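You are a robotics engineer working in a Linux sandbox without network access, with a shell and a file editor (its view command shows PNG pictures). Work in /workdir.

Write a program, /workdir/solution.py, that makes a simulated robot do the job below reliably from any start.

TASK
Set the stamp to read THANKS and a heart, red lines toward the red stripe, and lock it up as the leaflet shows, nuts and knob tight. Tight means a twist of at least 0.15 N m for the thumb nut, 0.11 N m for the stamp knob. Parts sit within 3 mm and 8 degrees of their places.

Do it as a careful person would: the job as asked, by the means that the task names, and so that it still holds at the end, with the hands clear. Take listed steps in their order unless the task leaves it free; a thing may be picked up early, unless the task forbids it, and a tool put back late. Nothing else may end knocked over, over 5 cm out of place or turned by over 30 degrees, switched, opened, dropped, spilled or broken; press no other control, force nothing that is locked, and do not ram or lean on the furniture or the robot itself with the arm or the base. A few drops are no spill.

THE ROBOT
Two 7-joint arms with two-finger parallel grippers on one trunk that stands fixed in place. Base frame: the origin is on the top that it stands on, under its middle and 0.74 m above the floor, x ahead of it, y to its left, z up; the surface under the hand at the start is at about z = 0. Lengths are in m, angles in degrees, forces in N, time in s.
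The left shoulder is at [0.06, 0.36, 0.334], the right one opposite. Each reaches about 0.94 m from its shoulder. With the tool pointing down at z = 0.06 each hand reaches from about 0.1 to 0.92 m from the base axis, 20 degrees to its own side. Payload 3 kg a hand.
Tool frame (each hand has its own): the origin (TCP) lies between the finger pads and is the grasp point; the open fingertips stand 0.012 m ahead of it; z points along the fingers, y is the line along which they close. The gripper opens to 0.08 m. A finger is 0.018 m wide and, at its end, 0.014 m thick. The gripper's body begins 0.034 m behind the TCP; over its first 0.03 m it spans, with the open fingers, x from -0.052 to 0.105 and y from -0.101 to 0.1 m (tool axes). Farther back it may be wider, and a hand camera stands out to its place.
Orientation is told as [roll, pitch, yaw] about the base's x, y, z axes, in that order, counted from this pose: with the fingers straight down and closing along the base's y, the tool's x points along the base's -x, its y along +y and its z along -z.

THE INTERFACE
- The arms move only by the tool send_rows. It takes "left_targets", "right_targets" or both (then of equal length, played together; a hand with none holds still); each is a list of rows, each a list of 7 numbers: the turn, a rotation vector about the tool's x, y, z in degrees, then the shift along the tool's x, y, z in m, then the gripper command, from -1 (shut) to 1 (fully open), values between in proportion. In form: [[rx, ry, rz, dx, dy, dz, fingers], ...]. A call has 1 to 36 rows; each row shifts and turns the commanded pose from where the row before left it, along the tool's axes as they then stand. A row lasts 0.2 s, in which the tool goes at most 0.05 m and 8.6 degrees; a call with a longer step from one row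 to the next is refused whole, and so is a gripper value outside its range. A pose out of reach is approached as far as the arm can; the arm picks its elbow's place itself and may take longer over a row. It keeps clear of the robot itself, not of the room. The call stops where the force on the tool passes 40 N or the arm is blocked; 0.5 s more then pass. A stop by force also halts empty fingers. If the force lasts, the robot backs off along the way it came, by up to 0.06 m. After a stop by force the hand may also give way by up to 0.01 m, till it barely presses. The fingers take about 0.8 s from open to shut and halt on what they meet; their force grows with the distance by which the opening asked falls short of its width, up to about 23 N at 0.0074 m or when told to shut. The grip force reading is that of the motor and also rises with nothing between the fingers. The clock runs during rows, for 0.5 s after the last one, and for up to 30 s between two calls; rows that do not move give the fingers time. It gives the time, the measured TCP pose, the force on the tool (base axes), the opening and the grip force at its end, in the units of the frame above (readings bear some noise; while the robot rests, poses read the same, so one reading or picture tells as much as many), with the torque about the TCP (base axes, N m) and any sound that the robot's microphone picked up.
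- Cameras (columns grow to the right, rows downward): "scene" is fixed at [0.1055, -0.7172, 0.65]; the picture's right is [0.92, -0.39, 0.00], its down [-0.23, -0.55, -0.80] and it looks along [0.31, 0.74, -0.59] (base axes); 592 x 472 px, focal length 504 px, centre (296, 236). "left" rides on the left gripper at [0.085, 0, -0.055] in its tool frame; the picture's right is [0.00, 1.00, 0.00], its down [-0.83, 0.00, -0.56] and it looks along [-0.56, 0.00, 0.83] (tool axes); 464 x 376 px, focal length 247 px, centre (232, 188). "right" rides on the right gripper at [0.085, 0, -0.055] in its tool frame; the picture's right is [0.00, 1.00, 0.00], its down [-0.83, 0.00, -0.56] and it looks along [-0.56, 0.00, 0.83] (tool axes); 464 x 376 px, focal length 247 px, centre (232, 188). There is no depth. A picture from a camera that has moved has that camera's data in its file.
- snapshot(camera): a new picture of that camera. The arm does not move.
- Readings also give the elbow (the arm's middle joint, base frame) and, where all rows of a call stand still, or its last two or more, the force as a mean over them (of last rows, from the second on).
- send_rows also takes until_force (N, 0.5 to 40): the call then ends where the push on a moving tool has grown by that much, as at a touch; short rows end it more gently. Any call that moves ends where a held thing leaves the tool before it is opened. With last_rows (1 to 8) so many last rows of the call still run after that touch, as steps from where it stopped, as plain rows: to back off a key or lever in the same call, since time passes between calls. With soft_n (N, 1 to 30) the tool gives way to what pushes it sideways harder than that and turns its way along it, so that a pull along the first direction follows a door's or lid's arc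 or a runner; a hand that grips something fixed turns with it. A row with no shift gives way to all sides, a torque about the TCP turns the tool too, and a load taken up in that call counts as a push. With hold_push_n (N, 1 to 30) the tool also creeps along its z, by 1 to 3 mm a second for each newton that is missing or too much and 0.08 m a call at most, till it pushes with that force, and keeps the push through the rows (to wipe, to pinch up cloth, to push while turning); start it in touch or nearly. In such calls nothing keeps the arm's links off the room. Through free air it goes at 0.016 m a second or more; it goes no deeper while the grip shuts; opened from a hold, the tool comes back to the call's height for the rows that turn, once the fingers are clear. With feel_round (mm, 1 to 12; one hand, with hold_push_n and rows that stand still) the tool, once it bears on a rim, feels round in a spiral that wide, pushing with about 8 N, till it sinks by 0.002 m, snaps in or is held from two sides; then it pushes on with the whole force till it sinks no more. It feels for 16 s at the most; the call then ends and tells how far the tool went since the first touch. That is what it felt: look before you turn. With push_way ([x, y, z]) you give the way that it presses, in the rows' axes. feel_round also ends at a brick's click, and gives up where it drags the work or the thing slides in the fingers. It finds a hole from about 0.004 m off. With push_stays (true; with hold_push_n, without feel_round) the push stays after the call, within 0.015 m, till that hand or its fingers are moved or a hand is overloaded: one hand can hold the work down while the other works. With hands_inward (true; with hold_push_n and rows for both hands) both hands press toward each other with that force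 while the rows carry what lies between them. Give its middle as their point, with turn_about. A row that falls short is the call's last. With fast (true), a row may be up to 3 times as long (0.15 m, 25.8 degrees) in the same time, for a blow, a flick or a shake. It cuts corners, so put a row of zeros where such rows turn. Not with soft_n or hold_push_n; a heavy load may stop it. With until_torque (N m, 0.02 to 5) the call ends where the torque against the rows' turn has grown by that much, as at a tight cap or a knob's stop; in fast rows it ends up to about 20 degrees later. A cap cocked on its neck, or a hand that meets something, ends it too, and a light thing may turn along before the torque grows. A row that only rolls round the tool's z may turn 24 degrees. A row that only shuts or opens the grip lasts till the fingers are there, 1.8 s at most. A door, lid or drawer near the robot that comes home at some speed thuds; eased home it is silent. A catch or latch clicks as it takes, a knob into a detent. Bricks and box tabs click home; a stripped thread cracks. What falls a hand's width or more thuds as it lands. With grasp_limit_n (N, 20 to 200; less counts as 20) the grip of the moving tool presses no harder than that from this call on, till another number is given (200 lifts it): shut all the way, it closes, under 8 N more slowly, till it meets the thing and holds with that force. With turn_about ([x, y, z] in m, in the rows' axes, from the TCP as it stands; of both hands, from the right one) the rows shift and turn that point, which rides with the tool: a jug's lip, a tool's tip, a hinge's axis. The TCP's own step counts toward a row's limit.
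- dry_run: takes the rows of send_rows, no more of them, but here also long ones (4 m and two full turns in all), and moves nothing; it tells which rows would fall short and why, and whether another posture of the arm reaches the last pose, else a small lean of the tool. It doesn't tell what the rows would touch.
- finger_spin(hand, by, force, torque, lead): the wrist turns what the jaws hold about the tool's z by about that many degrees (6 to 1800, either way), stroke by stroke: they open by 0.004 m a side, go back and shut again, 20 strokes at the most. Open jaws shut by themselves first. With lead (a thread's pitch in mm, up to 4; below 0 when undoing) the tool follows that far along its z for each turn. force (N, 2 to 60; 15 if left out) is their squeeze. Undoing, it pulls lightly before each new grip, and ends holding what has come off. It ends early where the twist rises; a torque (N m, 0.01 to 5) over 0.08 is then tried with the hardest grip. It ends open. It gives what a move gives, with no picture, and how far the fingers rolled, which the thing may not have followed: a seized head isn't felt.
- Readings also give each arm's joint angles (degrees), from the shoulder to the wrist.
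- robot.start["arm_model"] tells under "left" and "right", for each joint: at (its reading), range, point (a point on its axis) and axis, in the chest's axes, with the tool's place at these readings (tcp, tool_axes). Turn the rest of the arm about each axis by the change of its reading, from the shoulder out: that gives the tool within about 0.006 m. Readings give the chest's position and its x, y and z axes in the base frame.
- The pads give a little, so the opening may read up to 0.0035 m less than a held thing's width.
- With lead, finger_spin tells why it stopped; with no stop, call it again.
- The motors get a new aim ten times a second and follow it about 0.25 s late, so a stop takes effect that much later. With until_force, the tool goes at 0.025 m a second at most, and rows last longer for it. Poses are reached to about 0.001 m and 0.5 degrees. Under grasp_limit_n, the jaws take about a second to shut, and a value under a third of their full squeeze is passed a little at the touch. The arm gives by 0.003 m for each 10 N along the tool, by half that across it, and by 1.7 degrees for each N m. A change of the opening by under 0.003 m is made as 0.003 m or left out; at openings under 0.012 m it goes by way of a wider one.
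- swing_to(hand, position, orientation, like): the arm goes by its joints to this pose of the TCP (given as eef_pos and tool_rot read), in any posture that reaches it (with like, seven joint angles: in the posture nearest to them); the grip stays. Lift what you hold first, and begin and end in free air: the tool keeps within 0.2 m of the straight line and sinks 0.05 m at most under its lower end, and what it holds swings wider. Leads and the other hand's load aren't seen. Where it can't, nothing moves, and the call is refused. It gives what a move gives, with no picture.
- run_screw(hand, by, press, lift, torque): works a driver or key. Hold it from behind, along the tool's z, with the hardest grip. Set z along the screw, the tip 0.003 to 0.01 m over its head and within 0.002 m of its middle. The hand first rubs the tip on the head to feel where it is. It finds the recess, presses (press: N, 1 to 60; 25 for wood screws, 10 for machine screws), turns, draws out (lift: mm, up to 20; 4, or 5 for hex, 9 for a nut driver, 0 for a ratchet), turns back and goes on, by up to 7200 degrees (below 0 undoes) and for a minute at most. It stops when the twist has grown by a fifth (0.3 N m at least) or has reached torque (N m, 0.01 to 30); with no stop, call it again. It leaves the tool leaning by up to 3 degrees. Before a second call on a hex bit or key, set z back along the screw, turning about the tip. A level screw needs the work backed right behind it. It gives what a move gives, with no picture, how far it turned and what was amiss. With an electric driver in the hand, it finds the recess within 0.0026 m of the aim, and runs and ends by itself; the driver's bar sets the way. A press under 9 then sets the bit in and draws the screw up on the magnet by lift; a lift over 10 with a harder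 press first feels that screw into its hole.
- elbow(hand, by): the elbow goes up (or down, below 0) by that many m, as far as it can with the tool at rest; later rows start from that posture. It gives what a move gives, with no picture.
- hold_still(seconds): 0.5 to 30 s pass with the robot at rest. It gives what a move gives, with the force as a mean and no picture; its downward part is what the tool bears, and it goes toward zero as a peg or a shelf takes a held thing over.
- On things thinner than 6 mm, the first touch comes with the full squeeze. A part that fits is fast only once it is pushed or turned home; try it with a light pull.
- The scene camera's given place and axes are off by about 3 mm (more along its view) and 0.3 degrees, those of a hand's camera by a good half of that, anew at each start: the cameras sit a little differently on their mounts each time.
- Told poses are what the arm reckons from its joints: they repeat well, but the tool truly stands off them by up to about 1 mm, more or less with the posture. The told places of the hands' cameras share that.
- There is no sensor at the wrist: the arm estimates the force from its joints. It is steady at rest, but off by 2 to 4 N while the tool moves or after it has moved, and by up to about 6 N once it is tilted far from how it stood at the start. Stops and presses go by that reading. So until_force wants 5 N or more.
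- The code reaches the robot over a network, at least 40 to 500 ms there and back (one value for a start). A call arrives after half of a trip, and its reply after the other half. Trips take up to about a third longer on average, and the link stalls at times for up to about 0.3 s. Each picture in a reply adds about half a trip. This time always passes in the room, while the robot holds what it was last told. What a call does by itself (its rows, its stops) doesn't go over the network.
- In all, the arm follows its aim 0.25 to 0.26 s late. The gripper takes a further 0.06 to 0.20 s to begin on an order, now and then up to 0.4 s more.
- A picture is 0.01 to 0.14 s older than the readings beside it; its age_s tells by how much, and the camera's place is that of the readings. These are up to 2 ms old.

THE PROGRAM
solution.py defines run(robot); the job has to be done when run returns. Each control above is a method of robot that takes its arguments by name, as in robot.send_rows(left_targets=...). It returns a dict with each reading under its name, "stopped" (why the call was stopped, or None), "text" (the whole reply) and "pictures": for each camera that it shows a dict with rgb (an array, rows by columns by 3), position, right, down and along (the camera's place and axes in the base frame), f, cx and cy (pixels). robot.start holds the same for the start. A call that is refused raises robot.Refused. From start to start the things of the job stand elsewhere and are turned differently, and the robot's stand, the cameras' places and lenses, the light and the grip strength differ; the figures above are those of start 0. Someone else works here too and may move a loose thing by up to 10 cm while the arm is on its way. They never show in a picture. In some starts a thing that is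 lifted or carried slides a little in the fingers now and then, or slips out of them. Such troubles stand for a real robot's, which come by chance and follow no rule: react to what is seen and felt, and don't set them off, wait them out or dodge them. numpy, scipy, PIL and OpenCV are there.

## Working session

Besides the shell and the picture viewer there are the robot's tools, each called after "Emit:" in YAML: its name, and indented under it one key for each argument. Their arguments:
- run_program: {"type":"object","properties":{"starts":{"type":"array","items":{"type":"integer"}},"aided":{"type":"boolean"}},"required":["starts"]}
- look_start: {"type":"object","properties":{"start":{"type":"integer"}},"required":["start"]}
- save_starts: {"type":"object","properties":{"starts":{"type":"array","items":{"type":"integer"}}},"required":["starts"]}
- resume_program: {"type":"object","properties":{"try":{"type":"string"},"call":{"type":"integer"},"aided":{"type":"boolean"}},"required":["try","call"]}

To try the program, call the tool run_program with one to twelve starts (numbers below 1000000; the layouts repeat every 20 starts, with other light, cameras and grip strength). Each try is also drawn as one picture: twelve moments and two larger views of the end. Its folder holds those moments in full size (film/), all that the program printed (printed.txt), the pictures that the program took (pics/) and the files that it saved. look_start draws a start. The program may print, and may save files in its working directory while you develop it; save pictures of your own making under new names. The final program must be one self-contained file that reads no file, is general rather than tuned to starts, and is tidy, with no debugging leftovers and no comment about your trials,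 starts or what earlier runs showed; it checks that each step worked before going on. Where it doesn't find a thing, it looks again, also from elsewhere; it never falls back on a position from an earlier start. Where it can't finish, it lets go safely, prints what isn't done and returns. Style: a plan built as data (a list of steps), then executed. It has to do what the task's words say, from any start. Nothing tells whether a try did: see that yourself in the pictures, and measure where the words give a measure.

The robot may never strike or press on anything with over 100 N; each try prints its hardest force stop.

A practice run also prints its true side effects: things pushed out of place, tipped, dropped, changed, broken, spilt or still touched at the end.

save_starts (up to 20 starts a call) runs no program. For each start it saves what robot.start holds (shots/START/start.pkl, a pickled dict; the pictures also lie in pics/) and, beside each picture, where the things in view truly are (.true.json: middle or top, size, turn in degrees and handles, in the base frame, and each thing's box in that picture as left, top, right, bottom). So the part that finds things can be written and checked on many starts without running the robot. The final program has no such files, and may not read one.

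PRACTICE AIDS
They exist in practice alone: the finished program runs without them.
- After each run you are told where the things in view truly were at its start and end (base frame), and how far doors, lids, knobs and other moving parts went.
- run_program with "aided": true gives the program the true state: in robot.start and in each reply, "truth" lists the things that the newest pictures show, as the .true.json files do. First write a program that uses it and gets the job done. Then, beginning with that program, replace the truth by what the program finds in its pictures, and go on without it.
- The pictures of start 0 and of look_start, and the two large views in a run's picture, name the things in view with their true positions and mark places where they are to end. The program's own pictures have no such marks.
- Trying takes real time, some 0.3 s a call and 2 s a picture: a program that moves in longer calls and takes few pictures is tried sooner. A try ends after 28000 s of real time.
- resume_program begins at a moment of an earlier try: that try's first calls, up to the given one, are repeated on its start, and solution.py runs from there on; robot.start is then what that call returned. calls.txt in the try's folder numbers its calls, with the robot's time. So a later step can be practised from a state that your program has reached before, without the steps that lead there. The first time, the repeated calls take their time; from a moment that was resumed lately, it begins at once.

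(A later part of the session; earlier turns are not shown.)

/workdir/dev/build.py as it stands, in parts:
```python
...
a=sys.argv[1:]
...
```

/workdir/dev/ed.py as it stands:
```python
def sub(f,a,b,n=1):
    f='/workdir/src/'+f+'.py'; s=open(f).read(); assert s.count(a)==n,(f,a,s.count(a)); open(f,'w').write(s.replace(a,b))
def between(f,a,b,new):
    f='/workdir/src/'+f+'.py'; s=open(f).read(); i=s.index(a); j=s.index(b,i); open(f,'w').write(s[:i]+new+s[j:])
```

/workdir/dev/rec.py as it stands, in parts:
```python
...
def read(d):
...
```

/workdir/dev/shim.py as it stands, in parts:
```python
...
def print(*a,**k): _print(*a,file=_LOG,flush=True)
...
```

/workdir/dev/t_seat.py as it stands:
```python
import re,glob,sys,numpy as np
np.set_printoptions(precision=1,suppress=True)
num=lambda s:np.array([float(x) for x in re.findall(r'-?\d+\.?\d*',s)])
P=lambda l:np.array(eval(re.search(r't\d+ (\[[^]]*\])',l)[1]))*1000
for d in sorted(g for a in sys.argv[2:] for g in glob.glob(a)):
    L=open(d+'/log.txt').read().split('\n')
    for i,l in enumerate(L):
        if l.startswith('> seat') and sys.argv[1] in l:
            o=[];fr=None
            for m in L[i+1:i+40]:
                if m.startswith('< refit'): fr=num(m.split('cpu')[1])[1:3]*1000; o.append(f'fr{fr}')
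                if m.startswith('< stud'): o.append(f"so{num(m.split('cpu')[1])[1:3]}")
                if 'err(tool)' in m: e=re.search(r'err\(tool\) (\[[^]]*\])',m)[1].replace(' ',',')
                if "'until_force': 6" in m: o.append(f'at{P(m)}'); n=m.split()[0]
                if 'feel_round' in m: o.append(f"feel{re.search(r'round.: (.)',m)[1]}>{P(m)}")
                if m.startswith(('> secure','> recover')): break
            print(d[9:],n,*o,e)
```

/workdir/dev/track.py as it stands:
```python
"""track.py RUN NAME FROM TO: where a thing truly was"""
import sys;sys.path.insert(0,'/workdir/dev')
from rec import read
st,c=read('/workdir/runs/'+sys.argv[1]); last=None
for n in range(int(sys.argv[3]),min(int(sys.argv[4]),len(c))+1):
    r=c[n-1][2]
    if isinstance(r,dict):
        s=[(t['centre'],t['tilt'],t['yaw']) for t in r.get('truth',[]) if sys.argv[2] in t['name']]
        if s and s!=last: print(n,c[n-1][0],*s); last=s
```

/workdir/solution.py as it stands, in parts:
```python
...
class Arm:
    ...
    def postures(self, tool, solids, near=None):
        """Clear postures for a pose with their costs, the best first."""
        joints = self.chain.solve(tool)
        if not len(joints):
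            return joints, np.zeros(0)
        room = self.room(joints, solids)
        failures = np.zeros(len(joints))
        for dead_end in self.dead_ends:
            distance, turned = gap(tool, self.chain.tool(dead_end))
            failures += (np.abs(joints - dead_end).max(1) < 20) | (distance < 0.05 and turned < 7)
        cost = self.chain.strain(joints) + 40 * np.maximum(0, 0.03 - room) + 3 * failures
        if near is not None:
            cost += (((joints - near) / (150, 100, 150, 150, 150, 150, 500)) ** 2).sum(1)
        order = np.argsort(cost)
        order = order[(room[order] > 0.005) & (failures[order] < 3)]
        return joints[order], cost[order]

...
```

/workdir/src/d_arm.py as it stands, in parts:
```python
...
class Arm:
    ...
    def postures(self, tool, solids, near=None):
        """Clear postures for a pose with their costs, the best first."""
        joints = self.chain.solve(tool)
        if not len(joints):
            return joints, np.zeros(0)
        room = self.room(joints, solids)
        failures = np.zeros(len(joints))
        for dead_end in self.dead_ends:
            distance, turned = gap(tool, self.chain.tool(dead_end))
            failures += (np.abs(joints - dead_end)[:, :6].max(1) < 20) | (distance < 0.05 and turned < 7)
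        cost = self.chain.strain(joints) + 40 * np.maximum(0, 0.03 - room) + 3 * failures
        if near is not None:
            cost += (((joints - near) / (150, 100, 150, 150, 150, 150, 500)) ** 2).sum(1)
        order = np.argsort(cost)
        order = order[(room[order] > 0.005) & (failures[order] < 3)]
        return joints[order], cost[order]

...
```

```bash
cd /workdir; python3 - <<'E'
import sys;sys.path.insert(0,'/workdir/dev')
from ed import *
sub('d_arm','(np.abs(joints - dead_end)[:, :6].max(1) < 20)','(np.abs(joints - dead_end).max(1) < 20)')
E
python3 dev/t_seat.py knob 'runs/028*' 2>&1 | cut -c1-200 | tail -16; python3 dev/track.py 028_start128 'letter n' 150 600 | tail -3; cat src/h_bench.py
```

```text
start102 #336 fr[352.5 -40.6] so[-1.1 -1.1] fr[352.7 -40.5] so[ 0.1 -0.4] at[352.7 -41.2  84.1] feel2>[352.2 -40.   84. ] [0.2,0.6,0.1]
start109 #424 fr[402.  109.6] so[0.6 0.5] fr[402.1 109.3] so[0.4 0. ] at[402.4 109.   84.4] feel2>[401.2 110.7  84.7] [,0.7,-0.1,-0.2]
start111 #389 fr[353.1 -39. ] so[-0.2 -0.3] fr[352.8 -39. ] so[-0.4 -0.4] at[352.9 -39.6  83.5] feel2>[351.7 -39.9  83.3] [0.8,0.4,0.4]
start116 #323 fr[402.5   9.4] so[-2.  -0.5] fr[402.2   9.2] so[-0.  -0.5] at[401.2   9.4  83. ] feel2>[401.1   9.3  82.7] [0.4,0.1,1.,]
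start120 #349 fr[403.6   8.6] so[-1.  -0.3] fr[403.7   8.9] so[-0.9 -0.4] at[403.3   9.5  83.9] feel2>[404.   10.3  83.7] [,0.6,-0.3,,0.,]
start128 #406 fr[403.8 109.5] so[-0.  -0.3] fr[403.5 109.7] so[ 0.2 -0.5] at[403.8 108.5  83.9] feel2>[403.4 108.2  84.1] [,0.3,-0.4,,0.3]
start143 #342 fr[353.3 -39. ] so[-1.2  0.4] fr[353.2 -38.9] so[-1.3  0.4] at[351.5 -38.4  84.1] feel2>[351.6 -38.8  81.8] [,0.7,-0.4,,0.4]
start155 #397 fr[353.  -40.5] so[-1.7  0.3] fr[353.3 -40.8] so[-1.1  1. ] at[352.9 -39.9  84.2] feel2>[353.9 -40.2  84.1] [-0.3,-0.3,-0.1]
start173 #327 fr[353.5 -38.9] so[-0.7 -0.1] fr[353.8 -38.8] so[-0.9 -0.2] at[352.6 -39.2  84.1] feel2>[353.1 -40.1  84.1] [1.1,0.1,0.2]
start183 #383 fr[352.4 -39.7] so[-1.8  0.1] fr[352.5 -39.8] so[-1.7  0.2] at[350.9 -39.3  84.7] feel2>[350.7 -39.5  84.7] [,0.5,-0.7,,0.,]
start184 #343 fr[352.2 -39.5] so[ 0.1 -0.2] fr[352.1 -39.4] so[ 0.9 -1.2] at[352.5 -40.2  83.8] feel2>[352.3 -40.   83.2] [0.8,0.8,0.1]
362 finger_spin ([0.403, 0.109, 0.021], 0, -91.0)
406 send_rows ([0.402, 0.109, 0.021], 0, -90.0)
410 finger_spin ([0.403, 0.109, 0.021], 0, -90.0)


# ---------------------------------------------------------------- what lies where

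BOARD_TOP = 0.006
# The fixtures in the frame's axes: x runs the way the stamp reads, y away from the stripe.
BOARD = box((-380, -190, -6), (380, 130, 0))
RESTS = [box((x - 4, 31, 0), (x + 4, 60, 10)) for x in (185, 305)]
BRACKETS = [box((x - 10, -27, 0), (x + 10, 27, 12)) for x in (-99, 99)]
BARS = ([box((-102, y - 6.25, 0), (102, y + 6.25, 14)) for y in (-13.75, 13.75)]
        + [box((a + 7.5, -8, 0), (b - 7.5, 8, 14)) for a, b in zip([-109.5, *WINDOWS], [*WINDOWS, 109.5])])
LEAFLET = box((-220, -4, 0), (220, 30, 300)).moved(pose((0, 0.143, -0.006), rot(0, -27)))
WALL = box((-900, 340, -6), (900, 400, 900))
# What the hands keep out of for want of a view, in the base frame: always, and till the frame is found.
BEHIND = [MAST, box((-900, -900, 0), (50, 900, 200))]
UNSEEN_ROOM = [box((120, -900, 0), (900, 900, 90)), box((480, -900, 0), (900, 900, 290)),
               box((680, -900, 0), (900, 900, 900))]


@dataclass(eq=False)
class Thing:
    shape: Shape
    at: np.ndarray
    doubt: float = 1.0
    glyph: str = None
    sharpness: float = 0.0
    is_loose: bool = True
    last_view: View = None

    @property
    def middle(self):
        return apply(self.at, self.shape.middle)

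    @property
    def solids(self):
        return self.shape.placed(self.at)


class Plan:
    """A view redrawn as a plan of the surface under the camera."""

    def __init__(self, view, level, step):
        reach = 1.35 * (view.eye[2] - level)
        steps = np.arange(-reach, reach, step)
        offsets = np.dstack([*np.meshgrid(steps, steps), np.zeros((len(steps),) * 2)])
        self.view, self.level, self.step = view, level, step
        self.points = offsets + (*view.eye[:2], level)
        self.pixels = view.project(self.points)
        self.shown = (self.of(view.free) > 3) & (np.linalg.norm(offsets, axis=2) < reach)

    def of(self, image):
        return sample(image, self.pixels)

    def patches(self, image, least):
        """The points of each connected patch in which an image passes a value."""
        labels, count = ndimage.label((self.of(image) > least) & self.shown)
        return (self.points[labels == index] for index in range(1, count + 1))

    def covered(self, solids):
        """The cells that some solids hide, with a rim of 3 mm."""
        mask, eye = np.zeros(self.shown.shape, np.uint8), self.view.eye
        for solid in solids:
            rays = solid.corners - eye
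            cells = (eye + rays * (self.level - eye[2]) / np.minimum(rays[:, 2:], -0.02) - self.points[0, 0]) / self.step
            cv2.fillConvexPoly(mask, cv2.convexHull(np.int32(cells[:, :2].round())), 1)
        return ndimage.binary_dilation(mask, iterations=round(0.003 / self.step))


def towards(eye, point, height):
    """The point at some height on the line from an eye through a point."""
    return eye + (point - eye) * (height - eye[2]) / (point[2] - eye[2])


def apart(shape, a, b):
    """The mean distance between a part's points in two poses."""
    return np.linalg.norm(apply(a, shape.skin) - apply(b, shape.skin), axis=1).mean()


def coloured(shape, view, points):
    """Which points have the part's colour."""
    pixels = view.project(points)
    red, blue, light = (sample(image, pixels) for image in (view.redness, view.blueness, view.lightness))
    if shape is KNOB:
        return (red > 0.24) & (blue > -0.52) & (light < -0.6)
    if shape is BLOCK:
        return (red > -0.03) & ((blue > -0.58) | (light < -1.1))
    return (red > -0.05) & (blue < -0.48)


def looks_like(shape, at, view):
    """Whether the part's colour fills a fitted outline; of the clear plate, the stud's."""
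    body = PLATE.solids[1] if shape is PLATE else max(shape.solids, key=lambda solid: solid.half.prod())
    points = apply(at @ body.at, lattice(-0.5 * body.half, 0.5 * body.half, 0.003))
    points = points[view.shows(points)]
    return len(points) > 0 and coloured(shape, view, points).mean() > 0.45


class Bench:
    """The frame, the fixtures round it and the loose things, as last seen."""

    def __init__(self, plinths):
        self.plinths = plinths
        self.frame = None
        self.things = []

    def fixed(self, solids):
        return [solid.moved(self.frame) for solid in solids]

    def low_solids(self, things):
        return self.fixed([BOARD, *RESTS, *BRACKETS, *BARS, *FRAME.solids[1:]]) + [s for thing in things for s in thing.solids]

    def solids(self, without=None):
        if self.frame is None:
            return BEHIND + UNSEEN_ROOM
        others = [thing for thing in self.things if thing is not without]
        return BEHIND + self.fixed([LEAFLET, WALL]) + self.low_solids(others)

    def obstacles(self, without):
        """The solids that stand on the board and round it."""
        return [solid for solid in self.solids(without) if solid.at[2, 3] > BOARD_TOP]

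    def bearers(self, shape, without=None):
        """The solids on which a part may come to lie."""
        return self.low_solids(thing for thing in self.things if thing is not without
                               and (PLATE in (shape, thing.shape) or not thing.is_loose))

    def screens(self, without=None):
        """The solids that can hide something."""
        return self.low_solids([]) + self.opaque(without)

    def opaque(self, without=None):
        return [solid for thing in self.things if thing is not without for solid in thing.solids[thing.shape.is_clear:]]

    # -- the frame

    def find_frame(self, view):
        """Looks for the red stripe, and for the frame along it."""
        plan, best = Plan(view, BOARD_TOP + 0.014, 0.001), 0.68
        for points in (patch for least in (0.55, 0.35, 0.15) for patch in plan.patches(view.redness, least)):
            middle = points.mean(0)
            along = np.linalg.svd(points - middle, full_matrices=False)[2][0]
            for turn in (0, 180) if 0.11 < np.ptp(points @ along) < 0.13 else ():
                guess = pose(middle, rot(2, heading(along) + turn)) @ pose((0, 0.0165, -0.014))
                at, support = search(FRAME, [guess], view, 0.005, leeway((3, 3, 0.1), (0.01, 0.01, 2)))
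                if support > best and Trace(view, FRAME, at).share > 0.7:
                    self.frame, best = at, support

    def refit_frame(self, view, place):
        """Measures the frame anew, so that it is right at the given place in its own axes."""
        at, support = search(FRAME, [self.frame], view, 0.003, leeway((3, 3, 0.7), (0.3, 0.3, 0.7)), self.opaque())
        if support < 0.3:
            raise Setback("the frame is not to be seen in its place")
        level = pose(self.frame[:3, 3], rot(2, heading(at[:3, 0])))
        self.frame = shifted(level, (apply(at, place) - apply(level, place)) * (1, 1, 0))

    def stud_offset(self, view):
        """How far the stud of the plate, which has some play, stands off the frame's middle."""
        expected = self.frame @ pose((0, 0, 0.03))
        at, support = search(KNOB_STUD, [expected], view, 0.004, leeway((2, 2, 0.05), 0.01), self.opaque())
        return (at - expected)[:3, 3] * (1, 1, 0) * (support > 0.5)

    # -- resting poses

    def settled(self, shape, at, eye, without=None):
        """A pose eased into a natural rest, and along the line of sight to a likely height."""
        up = at[2, :3]
        lean = min(shape.tilts, key=lambda degrees: abs(degrees - tilt(at)))
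        bearing = 90 * round(heading(up) / 90) if shape is BLOCK else heading(up)
        ease = pose(shape.middle, turn_onto(rot(2, bearing) @ rot(1, lean) @ UP, up)) @ pose(-shape.middle)
        if apart(shape, at @ ease, at) < 0.0014:
            at = at @ ease
        skin = apply(at, shape.skin)
        least = (floor(self.fixed([BOARD]), skin, -0.0025) - skin[:, 2]).max()
        most = (floor(self.bearers(shape, without), skin, 0.0025) - skin[:, 2]).max()
        sight = eye - apply(at, shape.middle)
        return shifted(at, sight * min(least, most, key=abs) / max(sight[2], 0.5 * np.linalg.norm(sight)))

    def rests_of_plate(self, stud, eye, yaws, without):
        """Poses of the plate with its stud seen at a place, borne by whatever is under it."""
        underside, solids = PLATE.skin[PLATE.skin[:, 2] < 0.001], self.bearers(PLATE, without)
        poses = []
        for yaw, grow in itertools.product(yaws, (-0.002, 0.002)):
            flat = pose(stud * (1, 1, 0), rot(2, yaw))
            heights = floor(solids, apply(flat, underside), grow)
            faces = ConvexHull(np.vstack([underside + heights[:, None] * UP, -UP])).equations
            face = min(faces[faces[:, 2] > 0.1], key=lambda face: -face[3] / face[2])
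            at = flat @ pose(-face[3] / face[2] * UP, turn_onto(UP, face[:3]))
            middle = apply(at, PLATE.middle)
            at = shifted(at, towards(eye, stud, middle[2]) - middle)
            if not poses or apart(PLATE, at, poses[-1]) > 0.001:
                poses.append(at)
        return poses

    def rests(self, shape, spot, eye, without):
        """Poses in which a part may rest, seen at a spot."""
        if shape is PLATE:
            return self.rests_of_plate(spot, eye, range(0, 180, 3), without)
        poses, under = [], spot + lattice((-0.01, -0.01, 0), (0.01, 0.01, 0), 0.02)
        for level, lean in itertools.product({*floor(self.bearers(shape, without), under).round(3)}, shape.tilts):
            yaws = range(0, 360, 15) if lean % 180 else range(0, 90, 15) if shape is BLOCK else [0]
            middle = towards(eye, spot, apply(shape.resting(level * UP, lean, 0), shape.middle)[2])
            poses += [shape.resting(np.r_[middle[:2], level], lean, yaw) for yaw in yaws]
        return poses

    # -- finding and following things

    def spots(self, view):
        """Places that stand out from their surroundings and that nothing known explains."""
        plan = Plan(view, 0.015, 0.0015)
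        nearest = ndimage.distance_transform_edt(~plan.shown, return_distances=False, return_indices=True)
        colours = plan.of(np.dstack([view.lightness, 2 * view.redness, 2 * view.blueness]))[tuple(nearest)]
        usual = (cv2.medianBlur(np.uint8(np.clip(50 * colours + 150, 0, 255)), 45) - 150.0) / 50
        known = BEHIND + self.plinths + self.fixed([LEAFLET, *RESTS, *BRACKETS]) + self.opaque()
        bare_frame = plan.covered(self.fixed(FRAME.solids)) & (colours[..., 2] > -0.36)
        unknown = plan.shown & ~plan.covered(known) & ~bare_frame
        oddness = blurred(np.minimum(np.linalg.norm(colours - usual, axis=2), 1) * unknown, 3.5)
        peaks = (oddness == ndimage.maximum_filter(oddness, 13)) & (oddness > 0.15)
        return plan.points[peaks][np.argsort(-oddness[peaks])]

    def fitted(self, shape, guesses, view, reach, without):
        """The best resting pose near some guesses, and its support: 0 if it can't be the part."""
        screens, tipping = self.screens(without), 0.3 if shape is PLATE else 3
        at, _ = search(shape, guesses, view, reach, leeway((5, 5, 0.5), (tipping, tipping, 8)), screens)
        at = self.settled(shape, at, view.eye, without)
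        at, support = fit(shape, at, view, leeway((3, 3, 0.1), (0.1, 0.1, 5)), screens, (2, 1.2))
        core = apply(at, (shape.middle + shape.skin) / 2)
        is_real = (Trace(view, shape, at, screens).share > 0.4 and looks_like(shape, at, view)
                   and clearance(screens, core).min() > -0.001)
        return at, support if is_real else 0.0

    def identified(self, spot, view, without=None):
        """The part that best explains a spot, with its pose and support."""
        around = spot + np.array(list(itertools.product(range(-14, 15, 2), range(-14, 15, 2), [0]))) / 1000
        best = None, None, 0.0
        for shape, cells, reach in ((BLOCK, 20, 0.016), (NUT, 30, 0.012), (KNOB, 40, 0.02), (PLATE, 6, 0.005)):
            if coloured(shape, view, around).sum() >= cells:
                at, support = self.fitted(shape, self.rests(shape, spot, view.eye, without), view, reach, without)
                if support > max(shape.enough, best[2]):
                    best = shape, at, support
        return best

    def record(self, thing, at, view):
        """Takes a sighting, unless a better one of the thing in the same place is known."""
        thing.last_view, doubt = view, view.doubt(apply(at, thing.shape.middle))
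        if apart(thing.shape, at, thing.at) > 1.5 * max(doubt, thing.doubt):
            thing.doubt, thing.sharpness = 1.0, 0.0
        reading = read_label(view, at, self.screens(thing)) if thing.shape is BLOCK else None
        if reading and reading[2] > 0.7 * thing.sharpness:
            thing.glyph, quarters, thing.sharpness = reading
            at, thing.at = at @ quarters, thing.at @ quarters
        if doubt < 1.2 * thing.doubt:
            thing.at, thing.doubt = at, doubt

    def follow(self, thing, view):
        """Fits a known thing anew where a view shows its place, and forgets it if it is gone."""
        shape, guesses = thing.shape, [thing.at]
        share, doubt = Trace(view, shape, thing.at, self.screens(thing)).share, view.doubt(thing.middle)
        if share < 0.45 or doubt > 0.0045:
            return
        if shape is PLATE:
            guesses = self.rests_of_plate(thing.middle, view.eye, [heading(thing.at[:3, 0])], thing)
        at, support = self.fitted(shape, guesses, view, 0.004, thing)
        if support < 0.75:
            other, other_at, other_support = self.identified(thing.middle, view, thing)
            if other_support > support + 0.06:
                at, support = other_at, other_support
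                thing.shape, thing.at, thing.doubt, thing.sharpness = other, at, 1.0, 0.0
        if support > thing.shape.enough - 0.1:
            self.record(thing, at, view)
        elif share > 0.75:
            self.things.remove(thing)

    def notice(self, view):
        """Brings what is known up to date with a view."""
        if self.frame is None:
            self.find_frame(view)
        if self.frame is None:
            return
        for thing in [thing for thing in self.things if thing.is_loose]:
            self.follow(thing, view)
        for spot in self.spots(view):
            if view.shows(spot[None], self.opaque())[0]:
                shape, at, _ = self.identified(spot, view)
                if shape:
                    self.things.append(Thing(shape, at))
                    self.record(self.things[-1], at, view)
```

```bash
cd /workdir; cat src/e_shapes.py src/f_view.py src/g_labels.py
```

```text
# ---------------------------------------------------------------- shapes and their edges

ANY, BRIGHT, DARK, RED, BRASS, BLUE = range(6)
POINT, TANGENT, INWARD, FACE_A, FACE_B = (slice(i, i + 3) for i in range(0, 15, 3))
CUE = 15


def edge_rows(points, tangent, inward, face_a, face_b, cue):
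    """Samples of an edge. The cue names what the side called inward has more of."""
    columns = np.broadcast_arrays(points, tangent, inward, face_a, face_b)
    return np.hstack(columns + (np.full((len(points), 1), cue),))


def segment(start, end, inward, face_a, face_b, cue=ANY, step=2.0):
    """Samples between two points given in mm."""
    start, end = np.array(start, float), np.array(end, float)
    count = max(2, round(np.linalg.norm(end - start) / step))
    points = start + np.outer((np.arange(count) + 0.5) / count, end - start)
    return edge_rows(points / 1000, unit(end - start), inward, face_a, face_b, cue)


def rectangle(low, high, z, cue=ANY, side=0, up=1, step=2.0):
    """The rim of a level face; side is 1 on a body, -1 round a hole and 0 round a print."""
    corners = [(low[0], low[1], z), (high[0], low[1], z), (high[0], high[1], z), (low[0], high[1], z)]
    rows = []
    for start, end in zip(corners, corners[1:] + corners[:1]):
        inward = np.cross(UP, unit(np.subtract(end, start)))
        rows.append(segment(start, end, inward, up * UP, -inward if side > 0 else up * UP, cue, step))
    return np.vstack(rows)


def cube_edges(half, bottom, top, with_top=True):
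    rows = [rectangle((-half, -half), (half, half), bottom, side=1, up=-1)]
    if with_top:
        rows.append(rectangle((-half, -half), (half, half), top, side=1))
    for x, y in itertools.product((-1, 1), repeat=2):
        rows.append(segment((x * half, y * half, bottom), (x * half, y * half, top),
                            (-x, -y, 0), (x, 0, 0), (0, y, 0)))
    return np.vstack(rows)


def circle(radius, z, cue=ANY, up=1, x=0.0, is_rim=False, step=2.0):
    a = np.linspace(0, 2 * np.pi, max(12, round(2 * np.pi * radius / step)), endpoint=False)
    out = np.stack([np.cos(a), np.sin(a), 0 * a], 1)
    return edge_rows((radius * out + (x, 0, z)) / 1000, np.cross(UP, out), -out, up * UP,
                     out if is_rim else up * UP, cue)


def silhouette(solid, eye, cue):
    """The outline of a turned body as an eye sees it, both in the part's axes."""
    profile = np.vstack([(0, solid.profile[0, 1]), solid.profile, (0, solid.profile[-1, 1])])
    eye = eye - solid.at[:3, 3]
    far, bearing = np.hypot(eye[0], eye[1]), np.arctan2(eye[1], eye[0])
    along = np.diff(profile, axis=0)
    normals = unit(along[:, ::-1] * (1, -1))

    def facing(i, a):
        return normals[i, 0] * (far * np.cos(a) - profile[i, 0]) + normals[i, 1] * (eye[2] - profile[i, 1])

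    def lifted(pairs, a):
        r, z, a = np.broadcast_arrays(pairs[..., 0], pairs[..., 1], a + bearing)
        return np.stack([r * np.cos(a), r * np.sin(a), z], -1)

    rows = [np.zeros((0, 16))]
    for i in range(1, len(along)):
        if normals[i - 1, 0] * normals[i, 1] > normals[i - 1, 1] * normals[i, 0]:
            a = np.linspace(-np.pi, np.pi, max(12, round(profile[i, 0] * 3200)), endpoint=False)
            a = a[facing(i - 1, a) * facing(i, a) < 0]
            rows.append(edge_rows(lifted(profile[i], a), lifted(np.array([1, 0]), a + np.pi / 2),
                                  -lifted(normals[i - 1] + normals[i], a), 0 * UP, 0 * UP, cue))
        count = round(np.linalg.norm(along[i]) / 0.0018)
        if count and facing(i, 0) * facing(i, np.pi) < 0:
            a = np.arccos(-facing(i, np.pi / 2) / (normals[i, 0] * far))
            pairs = profile[i] + np.outer((np.arange(count) + 0.5) / count, along[i])
            rows += [edge_rows(lifted(pairs, b), lifted(unit(along[i]), b), -lifted(normals[i], b),
                               0 * UP, 0 * UP, cue) for b in (a, -a)]
    rows = np.vstack(rows)
    rows[:, POINT] += solid.at[:3, 3]
    return rows


@dataclass(eq=False)
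class Shape:
    """A part's bodies and edges, the origin amid its underside, and the tilts it can rest at."""
    name: str
    solids: list
    edges: np.ndarray = field(default_factory=lambda: np.zeros((0, 16)))
    round_cue: int = ANY
    is_clear: bool = False
    tilts: tuple = (0,)
    enough: float = 0.66

    def outline(self, eye):
        """The samples of edges that face an eye, which is given in the part's axes."""
        sight = unit(eye - self.edges[:, POINT])
        a, b = ((self.edges[:, face] * sight).sum(1) for face in (FACE_A, FACE_B))
        rows = [self.edges[a * b < 0 if self.is_clear else np.maximum(a, b) > 0.1]]
        rows += [silhouette(solid, eye, self.round_cue) for solid in self.solids if solid.profile is not None]
        return np.vstack(rows)

    def placed(self, at):
        return [solid.moved(at) for solid in self.solids]

    def resting(self, spot, lean, bearing):
        """The pose in which the part rests, tilted toward a bearing, with its middle over a spot."""
        turn = rot(2, bearing) @ rot(1, lean)
        return pose(spot - ((self.skin - self.middle) @ turn[2]).min() * UP, turn) @ pose(-self.middle)

    @cached_property
    def middle(self):
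        return (self.skin.min(0) + self.skin.max(0)) / 2

    @cached_property
    def skin(self):
        """Points all over the part."""
        points = []
        for solid in self.solids:
            if solid.profile is None:
                local = lattice(-solid.half, solid.half, 0.006)
            else:
                local = np.vstack([rot(2, np.arange(0, 360, 30)) @ (r, 0, z) for r, z in solid.profile])
            points.append(apply(solid.at, local))
        return np.vstack(points)


WINDOWS = np.arange(-3, 4) * 21.0
STUDS = (-88.0, 88.0)
BLOCK = Shape(
    "block", [box((-9, -9, 14), (9, 9, 30)), box((-7, -7, 0), (7, 7, 14))],
    np.vstack([cube_edges(8.72, 14, 29.8), cube_edges(6.88, 2, 14, with_top=False),
               rectangle((-8.2, -8.2), (8.2, 8.2), 30, BRIGHT),
               rectangle((-6.4, -6.4), (6.4, 6.4), 0.5, RED, side=1, up=-1)]), tilts=(0, 90, 180), enough=0.5)
NUT = Shape(
    "nut", [turned([(7, 0), (7, 3), (11.8, 5), (11.8, 12.3), (11.2, 13)])],
    np.vstack([circle(3, 13, DARK), circle(3, 0, DARK, up=-1), circle(11.4, 12.8)]), BRASS,
    tilts=(0, 48, 90, 180))
KNOB = Shape(
    "knob", [turned([(10.7, 0), (10.7, 3), (7.7, 9.6), (7.4, 14.3), (16.4, 26), (16.5, 36.5), (12.6, 41), (8.5, 44)])],
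    circle(3, 0, DARK, up=-1), tilts=(0, 76, 180))
PLATE = Shape(
    "plate", [box((-102, -18, 0), (102, 18, 6)), turned([(5, 6), (5, 8), (3, 8.1), (3, 16.3), (2.3, 17)])],
    np.vstack([rectangle((-102, -18), (102, 18), z, BLUE, side=1, up=up, step=4.0) for z, up in ((0, -1), (6, 1))]),
    BRASS, is_clear=True)
KNOB_STUD = Shape("stud", PLATE.solids[1:], round_cue=BRASS)
FRAME = Shape(
    "frame", [box((-102, -20, 0), (102, 20, 14))]
    + [turned([(8, 14), (8, 30), (3, 30.1), (3, 44.2), (2.3, 44.9)], x) for x in STUDS],
    np.vstack([rectangle((-102, -20), (102, 20), 14, side=1, step=5.0),
               rectangle((-60, -18.4), (60, -14.6), 14, RED, step=5.0)]
              + [rectangle((x - 7.25, -7.25), (x + 7.25, 7.25), 14, DARK, step=5.0) for x in WINDOWS]))


def pads_shape(opening):
    """The edges of the fingers' dark pads, in the tool's axes."""
    edges, x, rear, tip, back = [], 8.8, -7.9, 9.8, -5.6
    for side in (-1, 1):
        inner, outer = side * (500 * opening + 2.5), side * (500 * opening + 9.4)
        edges += [segment((x, inner, tip), (x, outer - side, tip), -UP, (1, 0, 0), (1, 0, 0), DARK, 1),
                  segment((rear, inner, back), (rear, outer - 2 * side, back), (1, 0, 0), -UP, -UP, DARK, 1),
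                  segment((x, outer, tip - 1), (x, outer, back + 2), (0, -side, 0), (1, 0, 0), (1, 0, 0), DARK, 1)]
    return Shape("pads", [], np.vstack(edges))


# ---------------------------------------------------------------- pictures

FINGER_PIECES = ([(0, 0.012), (0.0135, 0.012), (0.0145, -0.0055), (0, -0.0055)],
                 [(0.007, -0.005), (0.015, -0.005), (0.027, -0.022), (0.015, -0.022)],
                 [(0.009, -0.021), (0.027, -0.021), (0.04, -0.036), (0.009, -0.036)])
WHITE_SPOTS = ((0.013, -0.01), (0.014, -0.0115), (0.015, -0.013), (0.017, -0.016))
RAY_STEPS = np.array([1.5, 3, 5, 8, 12, 17, 23, 30, 38, 48])[:, None, None] / 1000


def told_pose(picture):
    axes = np.array([picture["right"], picture["down"], picture["along"]], float).T
    return pose(picture["position"], Rotation.from_matrix(axes).as_matrix())


def sample(image, pixels):
    """Interpolated values of an image at an array of pixels."""
    flat = (pixels.reshape(-1, 2) - 0.5).astype(np.float32)
    rows = np.pad(flat, ((0, 64 - len(flat) % 64), (0, 0))).reshape(-1, 64, 2)
    values = cv2.remap(image, rows, None, cv2.INTER_LINEAR, borderMode=cv2.BORDER_REPLICATE)
    return values.reshape((-1,) + image.shape[2:])[:len(flat)].reshape(pixels.shape[:-1] + image.shape[2:])


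def blurred(image, sigma):
    return cv2.GaussianBlur(image, (0, 0), sigma)


def gradient(image):
    return np.dstack([cv2.Scharr(image, cv2.CV_32F, *order) / 32 for order in ((1, 0), (0, 1))])


class View:
    """A hand camera's picture, its colours taken relative to those of the white fingers."""

    def __init__(self, picture, tool, mount, opening):
        self.tool, self.opening, self.camera = tool, opening, tool @ mount
        self.focal, self.centre = picture["f"], np.array([picture["cx"], picture["cy"]])
        raw = np.asarray(picture["rgb"], np.float32)[..., :3] + 2
        spots = [(0.0095, side * (opening / 2 + y), z) for side in (-1, 1) for y, z in WHITE_SPOTS]
        self.rgb = raw / np.median(sample(blurred(raw, 1.5), self.project(apply(tool, spots))), axis=0)
        logs = np.log(blurred(self.rgb, 0.9))
        self.redness, self.blueness = logs[..., 0] - logs[..., 1], logs[..., 2] - logs[..., 1]
        self.lightness = logs.mean(2)

    @property
    def eye(self):
        return self.camera[:3, 3]

    def project(self, points):
        local = (points - self.eye) @ self.camera[:3, :3]
        return self.centre + self.focal * local[..., :2] / np.maximum(local[..., 2:], 1e-4)

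    def on_level(self, pixels, height):
        """Where the rays through some pixels meet a level plane."""
        pixels = (np.asarray(pixels) - self.centre) / self.focal
        rays = np.concatenate([pixels, np.ones_like(pixels[..., :1])], -1) @ self.camera[:3, :3].T
        return self.eye + rays * (height - self.eye[2]) / np.minimum(rays[..., 2:], -1e-3)

    def doubt(self, point):
        """How far off this view may place something that rests at a point."""
        sight = self.eye - point
        return 0.001 + 0.008 * (sight @ sight) / max(sight[2], 0.001)

    def shows(self, points, screens=(), margin=2.5):
        """Which points lie in the picture, behind none of the solids and a margin off the fingers."""
        pixels = self.project(points)
        shown = (sample(self.free, pixels) >= margin) & ((pixels > 2) & (pixels < 2 * self.centre - 2)).all(1)
        rays = points[shown] + RAY_STEPS * unit(self.eye - points[shown])
        shown[shown] = clearance(screens, rays, 0).min(0) > -0.0004
        return shown

    @cached_property
    def free(self):
        """Each pixel's distance from the fingers and the picture's border."""
        mask = np.zeros(self.rgb.shape[:2], np.uint8)
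        mask[1:-1, 1:-1] = 1
        for side, piece in itertools.product((-1, 1), FINGER_PIECES):
            corners = [(x, side * (self.opening / 2 + y), z) for x in (-0.0095, 0.0095) for y, z in piece]
            hull = cv2.convexHull(self.project(apply(self.tool, corners)).astype(np.int32))
            cv2.fillConvexPoly(mask, hull, 0)
        return cv2.distanceTransform(mask, cv2.DIST_L2, 3)

    @cached_property
    def slopes(self):
        """For each cue, the gradient of what it names; for any edge, with its angle doubled."""
        red, green, blue = cv2.split(blurred(self.rgb, 0.5))
        light = 0.3 * red + 0.5 * green + 0.2 * blue
        level = blurred(light, 4) + 0.1
        bright, reds, yellows = (gradient(channel) / level[..., None] for channel in
                                 (light, blurred(red - green, 0.6), blurred(green - blue, 0.6)))
        doubled = sum(weight * (g[..., 0] + 1j * g[..., 1]) ** 2
                      for weight, g in ((1, bright), (3, reds), (3, yellows)))
        doubled /= np.sqrt(np.abs(doubled)) + 1e-9
        return [np.dstack([doubled.real, doubled.imag]) / 0.05, bright / 0.06, -bright / 0.06,
                reds / 0.04, yellows / 0.025, gradient(blurred(self.blueness, 1.2)) / 0.004]

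    @cached_property
    def directions(self):
        """The slopes with their strength levelled off at 1."""
        return np.array([slope / np.sqrt(1 + (slope ** 2).sum(2, keepdims=True)) for slope in self.slopes])


# ---------------------------------------------------------------- fitting shapes to pictures

class Trace:
    """The edges of a posed shape that a view should show."""

    def __init__(self, view, shape, at, screens=(), margin=2.5):
        rows = shape.outline(apply(inverse(at), view.eye))
        points = apply(at, rows[:, POINT])
        tangents, sight = rows[:, TANGENT] @ at[:3, :3].T, unit(view.eye - points)
        pixels = view.project(points)
        weights = np.linalg.norm(np.cross(tangents, sight), axis=1)
        shown = weights > 0.25
        expected = weights[shown].sum()
        shown &= view.shows(points, [*screens, *shape.placed(at)[shape.is_clear:]], margin)
        rows, points, tangents, pixels = rows[shown], points[shown], tangents[shown], pixels[shown]
        normals = unit(view.project(points + 1e-4 * tangents) - pixels)[:, ::-1] * (1, -1)
        inward = view.project(points + 1e-4 * rows[:, INWARD] @ at[:3, :3].T) - pixels
        normals *= np.where((normals * inward).sum(1, keepdims=True) < 0, -1, 1)
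        self.view, self.points, self.pixels, self.normals = view, points, pixels, normals
        self.cues, self.weights = rows[:, CUE].astype(int), weights[shown]
        self.share = self.weights.sum() / max(expected, 1)
        doubled = np.stack([normals[:, 0] ** 2 - normals[:, 1] ** 2, 2 * normals.prod(1)], 1)
        self.wanted = np.where(self.cues[:, None] == ANY, doubled, normals)

    def support(self):
        """How well the picture bears the edges out, from about 0 to 1."""
        strength = self.profiles(np.array([-0.5, 0, 0.5]), self.view.directions).max(1)
        return float(strength @ self.weights / (self.weights.sum() + 3))

    def profiles(self, offsets, fields):
        pixels = self.pixels[:, None] + offsets[:, None] * self.normals[:, None]
        found = np.zeros(pixels.shape)
        for cue in np.unique(self.cues):
            found[self.cues == cue] = sample(fields[cue], pixels[self.cues == cue])
        return (found * self.wanted[:, None]).sum(2)

    def best_shift(self, reach):
        """The best support within some pixels, and the shift that gives it."""
        steps = np.arange(-int(reach), int(reach) + 1, 1 + int(reach) // 14)
        shifts = np.stack(np.meshgrid(steps, steps), -1).reshape(-1, 2)
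        fields = self.view.directions
        x, y = np.clip(self.pixels.astype(int)[:, None] + shifts, 0, np.array(fields.shape[2:0:-1]) - 1).T
        scores = (fields[self.cues, y, x] * self.wanted).sum(2) @ self.weights / (self.weights.sum() + 3)
        return float(scores.max()), shifts[scores.argmax()]

    def misses(self, reach):
        """How far the likeliest edge lies from each sample along its normal, and a weight."""
        offsets = np.arange(-2 * np.ceil(reach) - 4, 2 * np.ceil(reach) + 5) / 2
        p = self.profiles(offsets, self.view.slopes)
        middle = p[:, 2:-2]
        strength = np.maximum(middle, 0) ** 2 / (1 + middle ** 2)
        peaks = (middle >= p[:, 1:-3]) & (middle >= p[:, 3:-1])
        merit = peaks * strength * np.exp(-(offsets[2:-2] / reach) ** 2)
        each, best = np.arange(len(p)), merit.argmax(1)
        before, at, after = (p[each, best + i] for i in (0, 2, 4))
        fine = np.clip((after - before) / np.maximum(2 * (2 * at - before - after), 1e-6), -0.5, 0.5)
        return offsets[best + 2] + fine, self.weights * (peaks * strength)[each, best]

    def slope(self, origin):
        """How far the samples move along their normals with a shift and a turn of the shape."""
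        view = self.view
        depth = (self.points - view.eye) @ view.camera[:3, 2]
        back = -((self.pixels - view.centre) * self.normals).sum(1)
        rates = np.c_[view.focal * self.normals, back] @ view.camera[:3, :3].T / depth[:, None]
        return np.hstack([rates, np.cross(self.points - origin, rates)])


def leeway(shifts, turns, axes=np.eye(3)):
    """The stiffness of a prior, from its spreads in mm and degrees about some axes."""
    spreads = np.r_[np.broadcast_to(shifts, 3) / 1000, np.radians(np.broadcast_to(turns, 3))]
    both = np.kron(np.eye(2), axes)
    return both @ np.diag(spreads ** -2.0) @ both.T


def fit(shape, at, view, prior, screens=(), reaches=(3, 2, 1.2), margin=2.5):
    """Draws a pose onto the edges in a view; gives it with its support."""
    start = at
    for reach in reaches:
        trace = Trace(view, shape, at, screens, margin)
        slope, (misses, weights) = trace.slope(at[:3, 3]), trace.misses(reach)
        drift = np.r_[at[:3, 3] - start[:3, 3], Rotation.from_matrix(at[:3, :3] @ start[:3, :3].T).as_rotvec()]
        step = np.zeros(6)
        for _ in range(4):
            weighted = slope.T * weights / (1 + (2 * (misses - slope @ step) / reach) ** 2) ** 2
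            step = np.linalg.solve(weighted @ slope + prior, weighted @ misses - prior @ drift)
        at = nudged(at, step)
    return at, Trace(view, shape, at, screens, margin).support()


def search(shape, guesses, view, reach, prior, screens=(), keep=3, level=True, margin=2.5):
    """The best fit from some guesses, each of which may be off by the reach."""
    ranked = []
    for at in guesses:
        trace = Trace(view, shape, at, screens, margin)
        if trace.share < 0.15:
            continue
        middle = trace.points.mean(0)
        depth = (middle - view.eye) @ view.camera[:3, 2]
        score, shift = trace.best_shift(reach * view.focal / depth)
        if level:
            by = view.on_level(view.project(middle) + shift, middle[2]) - middle
        else:
            by = view.camera[:3, :2] @ shift * depth / view.focal
        ranked.append((score, shifted(at, by)))
    ranked.sort(key=lambda pair: -pair[0])
    fits = [fit(shape, at, view, prior, screens, margin=margin) for _, at in ranked[:keep]]
    return max(fits, key=lambda pair: pair[1], default=(guesses[0], 0.0))


# ---------------------------------------------------------------- reading labels

HEART = "heart"
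HEART_HALF = [(0, 3), (1.5, 4.9), (3.3, 5.4), (5.4, 4.7), (6.4, 2.6), (5.4, 0.1), (0, -5.2)]
RED_LINE = [(-4.9, -6.5), (4.9, -6.5)]
STROKES = {
    "T": [[(-3.3, 4.6), (3.3, 4.6)], [(0, 4.6), (0, -3.3)]],
    "H": [[(-3.1, 4.7), (-3.1, -3.3)], [(3, 4.7), (3, -3.3)], [(-3, 0.8), (3, 0.8)]],
    "A": [[(-3.4, -3.3), (-0.3, 4.7), (0.4, 4.7), (3.4, -3.3)], [(-2, -0.8), (2, -0.8)]],
    "N": [[(-3.1, -3.3), (-3.1, 4.7), (-2.4, 4.6), (2.5, -3.3), (3.2, -3.3), (3.2, 4.7)]],
    "K": [[(-3, 4.7), (-3, -3.4)], [(-2.6, 0), (2.8, 4.8)], [(-0.6, 1), (3, -3.5)]],
    "S": [[(2.9, 3.5), (1.7, 4.6), (0, 4.9), (-2, 4.4), (-2.8, 3), (-2, 1.5), (2, 0), (3.1, -1.4),
           (2.3, -3), (0, -3.5), (-2.2, -3), (-3.2, -2)]],
    "E": [[(2.8, 4.6), (-2.8, 4.6), (-2.8, -3.2), (3.1, -3.2)], [(-2.8, 0.8), (2.4, 0.8)]],
    "R": [[(-3, -3.3), (-3, 4.6), (1.6, 4.6), (3.1, 3.6), (3.2, 1.9), (1.6, 0.2), (-3, 0.2)],
          [(0.9, 0), (3.2, -3.4)]]}


def inks(rgb):
    """Lightness and redness, the two channels by which labels are compared."""
    return np.dstack([rgb[..., 1], 2 * blurred(rgb[..., 0] - rgb[..., 1], 1.5)]).astype(np.float32)


def drawn_label(glyph):
    """The middle 15 mm of a label, at 2 pixels a mm."""
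    image, red, black = np.ones((120, 120, 3), np.float32), (0.7, 0.3, 0.3), (0.2, 0.2, 0.2)

    def pixels(lines):
        return [np.int32(np.array(line) * (8, -8) + 60) for line in lines]

    if glyph == HEART:
        cv2.fillPoly(image, pixels([HEART_HALF, np.array(HEART_HALF) * (-1, 1)]), red)
    else:
        cv2.polylines(image, pixels(STROKES[glyph]), False, black, 11)
        cv2.polylines(image, pixels([RED_LINE]), False, red, 7)
    return inks(cv2.resize(image, (30, 30), interpolation=cv2.INTER_AREA))


LABELS = {glyph: drawn_label(glyph) for glyph in [*STROKES, HEART]}


def read_label(view, at, screens):
    """A block's glyph, the turn that sets it upright, and the pixels a mm it was read with; or None."""
    steps = (np.arange(36) - 17.5) / 2000
    points = apply(at, np.stack([*np.meshgrid(steps, -steps), np.full((36, 36), 0.03)], -1))
    sight = view.eye - points[18, 18]
    facing = unit(sight) @ at[:3, 2]
    if facing < 0.4 or not view.shows(points[3::14, 3::14].reshape(-1, 3), screens).all():
        return None
    sharpness = view.focal / np.linalg.norm(sight) / 1000 * np.sqrt(facing)
    patch = sample(view.rgb, view.project(points))
    patch = inks(patch / np.percentile(patch.reshape(-1, 3), 85, axis=0))
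    ranked = []
    for (glyph, label), quarters in itertools.product(LABELS.items(), range(4)):
        label = np.ascontiguousarray(np.rot90(blurred(label, 1 / sharpness), quarters))
        ranked.append((cv2.matchTemplate(patch, label, cv2.TM_CCOEFF_NORMED).max(), glyph, quarters))
    (likeness, glyph, quarters), runner_up = sorted(ranked, reverse=True)[:2]
    if likeness < max(0.72, runner_up[0] + 0.04):
        return None
    return glyph, pose(turn=rot(2, 90 * quarters)), sharpness
```

```bash
cd /workdir; awk 'length>120{print FILENAME":"FNR": "$0}' src/*.py; cat dev/build.py; python3 - <<'E'
import ast,glob,re,collections
src=''.join(open(f).read() for f in sorted(glob.glob('/workdir/src/*.py')))
t=ast.parse(src); words=collections.Counter(re.findall(r'\w+',src))
names=set()
for n in ast.walk(t):
    if isinstance(n,(ast.FunctionDef,ast.ClassDef)): names.add(n.name)
    if isinstance(n,ast.Name) and isinstance(n.ctx,ast.Store): names.add(n.id)
    if isinstance(n,ast.Attribute) and isinstance(n.ctx,ast.Store): names.add(n.attr)
    if isinstance(n,ast.alias): names.add(n.asname or n.name)
    if isinstance(n,ast.arg): names.add(n.arg)
print([n for n in names if words[n]<2])
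for f in ast.walk(t):
    if isinstance(f,ast.FunctionDef):
        st={n.id for n in ast.walk(f) if isinstance(n,ast.Name) and isinstance(n.ctx,ast.Store)}|{a.arg for a in f.args.args}
        ld={n.id for n in ast.walk(f) if isinstance(n,ast.Name) and isinstance(n.ctx,ast.Load)}
        if st-ld-{'_','self'}: print(f.name,st-ld-{'_','self'})
E
```

```text
src/d_arm.py:120:             (clearance([self.chain.plinth, self.other.chain.plinth], balls[:, ends], 0.12, table=False) - RADII[ends]).min(1),
src/h_bench.py:64:             cells = (eye + rays * (self.level - eye[2]) / np.minimum(rays[:, 2:], -0.02) - self.points[0, 0]) / self.step
src/h_bench.py:110:         return self.fixed([BOARD, *RESTS, *BRACKETS, *BARS, *FRAME.solids[1:]]) + [s for thing in things for s in thing.solids]
src/j_grips.py:140:         guesses = [nudged(view.tool @ hold, np.r_[axes @ (x, 0, z), np.radians(pitch) * closing]) for x, z, pitch in offsets]
src/j_grips.py:238:         ways = (partial(set_downs, shape, less, free_places(bench, thing, less, spot)) for less in shape.tilts if less < lean)
src/k_job.py:132:                 return min(ways, key=lambda way: way.cost + 0.5 * (way.arm is not self.arm) + way.arm.random.uniform(0, 0.3))
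src/k_job.py:248:             arm.line(arm.aim, rests=2, hold_push_n=6, feel_round=4 if is_high else 2, push_way=(-arm.aim[2, :3]).tolist())
import sys,glob
a=sys.argv[1:]
src=''.join(open(f).read() for f in sorted(glob.glob('/workdir/src/*.py')))
if a and a[0]=='final': out=src.rstrip()+'\n'
else: out=src+''.join(open(f).read() for f in a)+open('/workdir/dev/shim.py').read()
compile(out,'solution.py','exec')
open('/workdir/solution.py','w').write(out)
['run']
```

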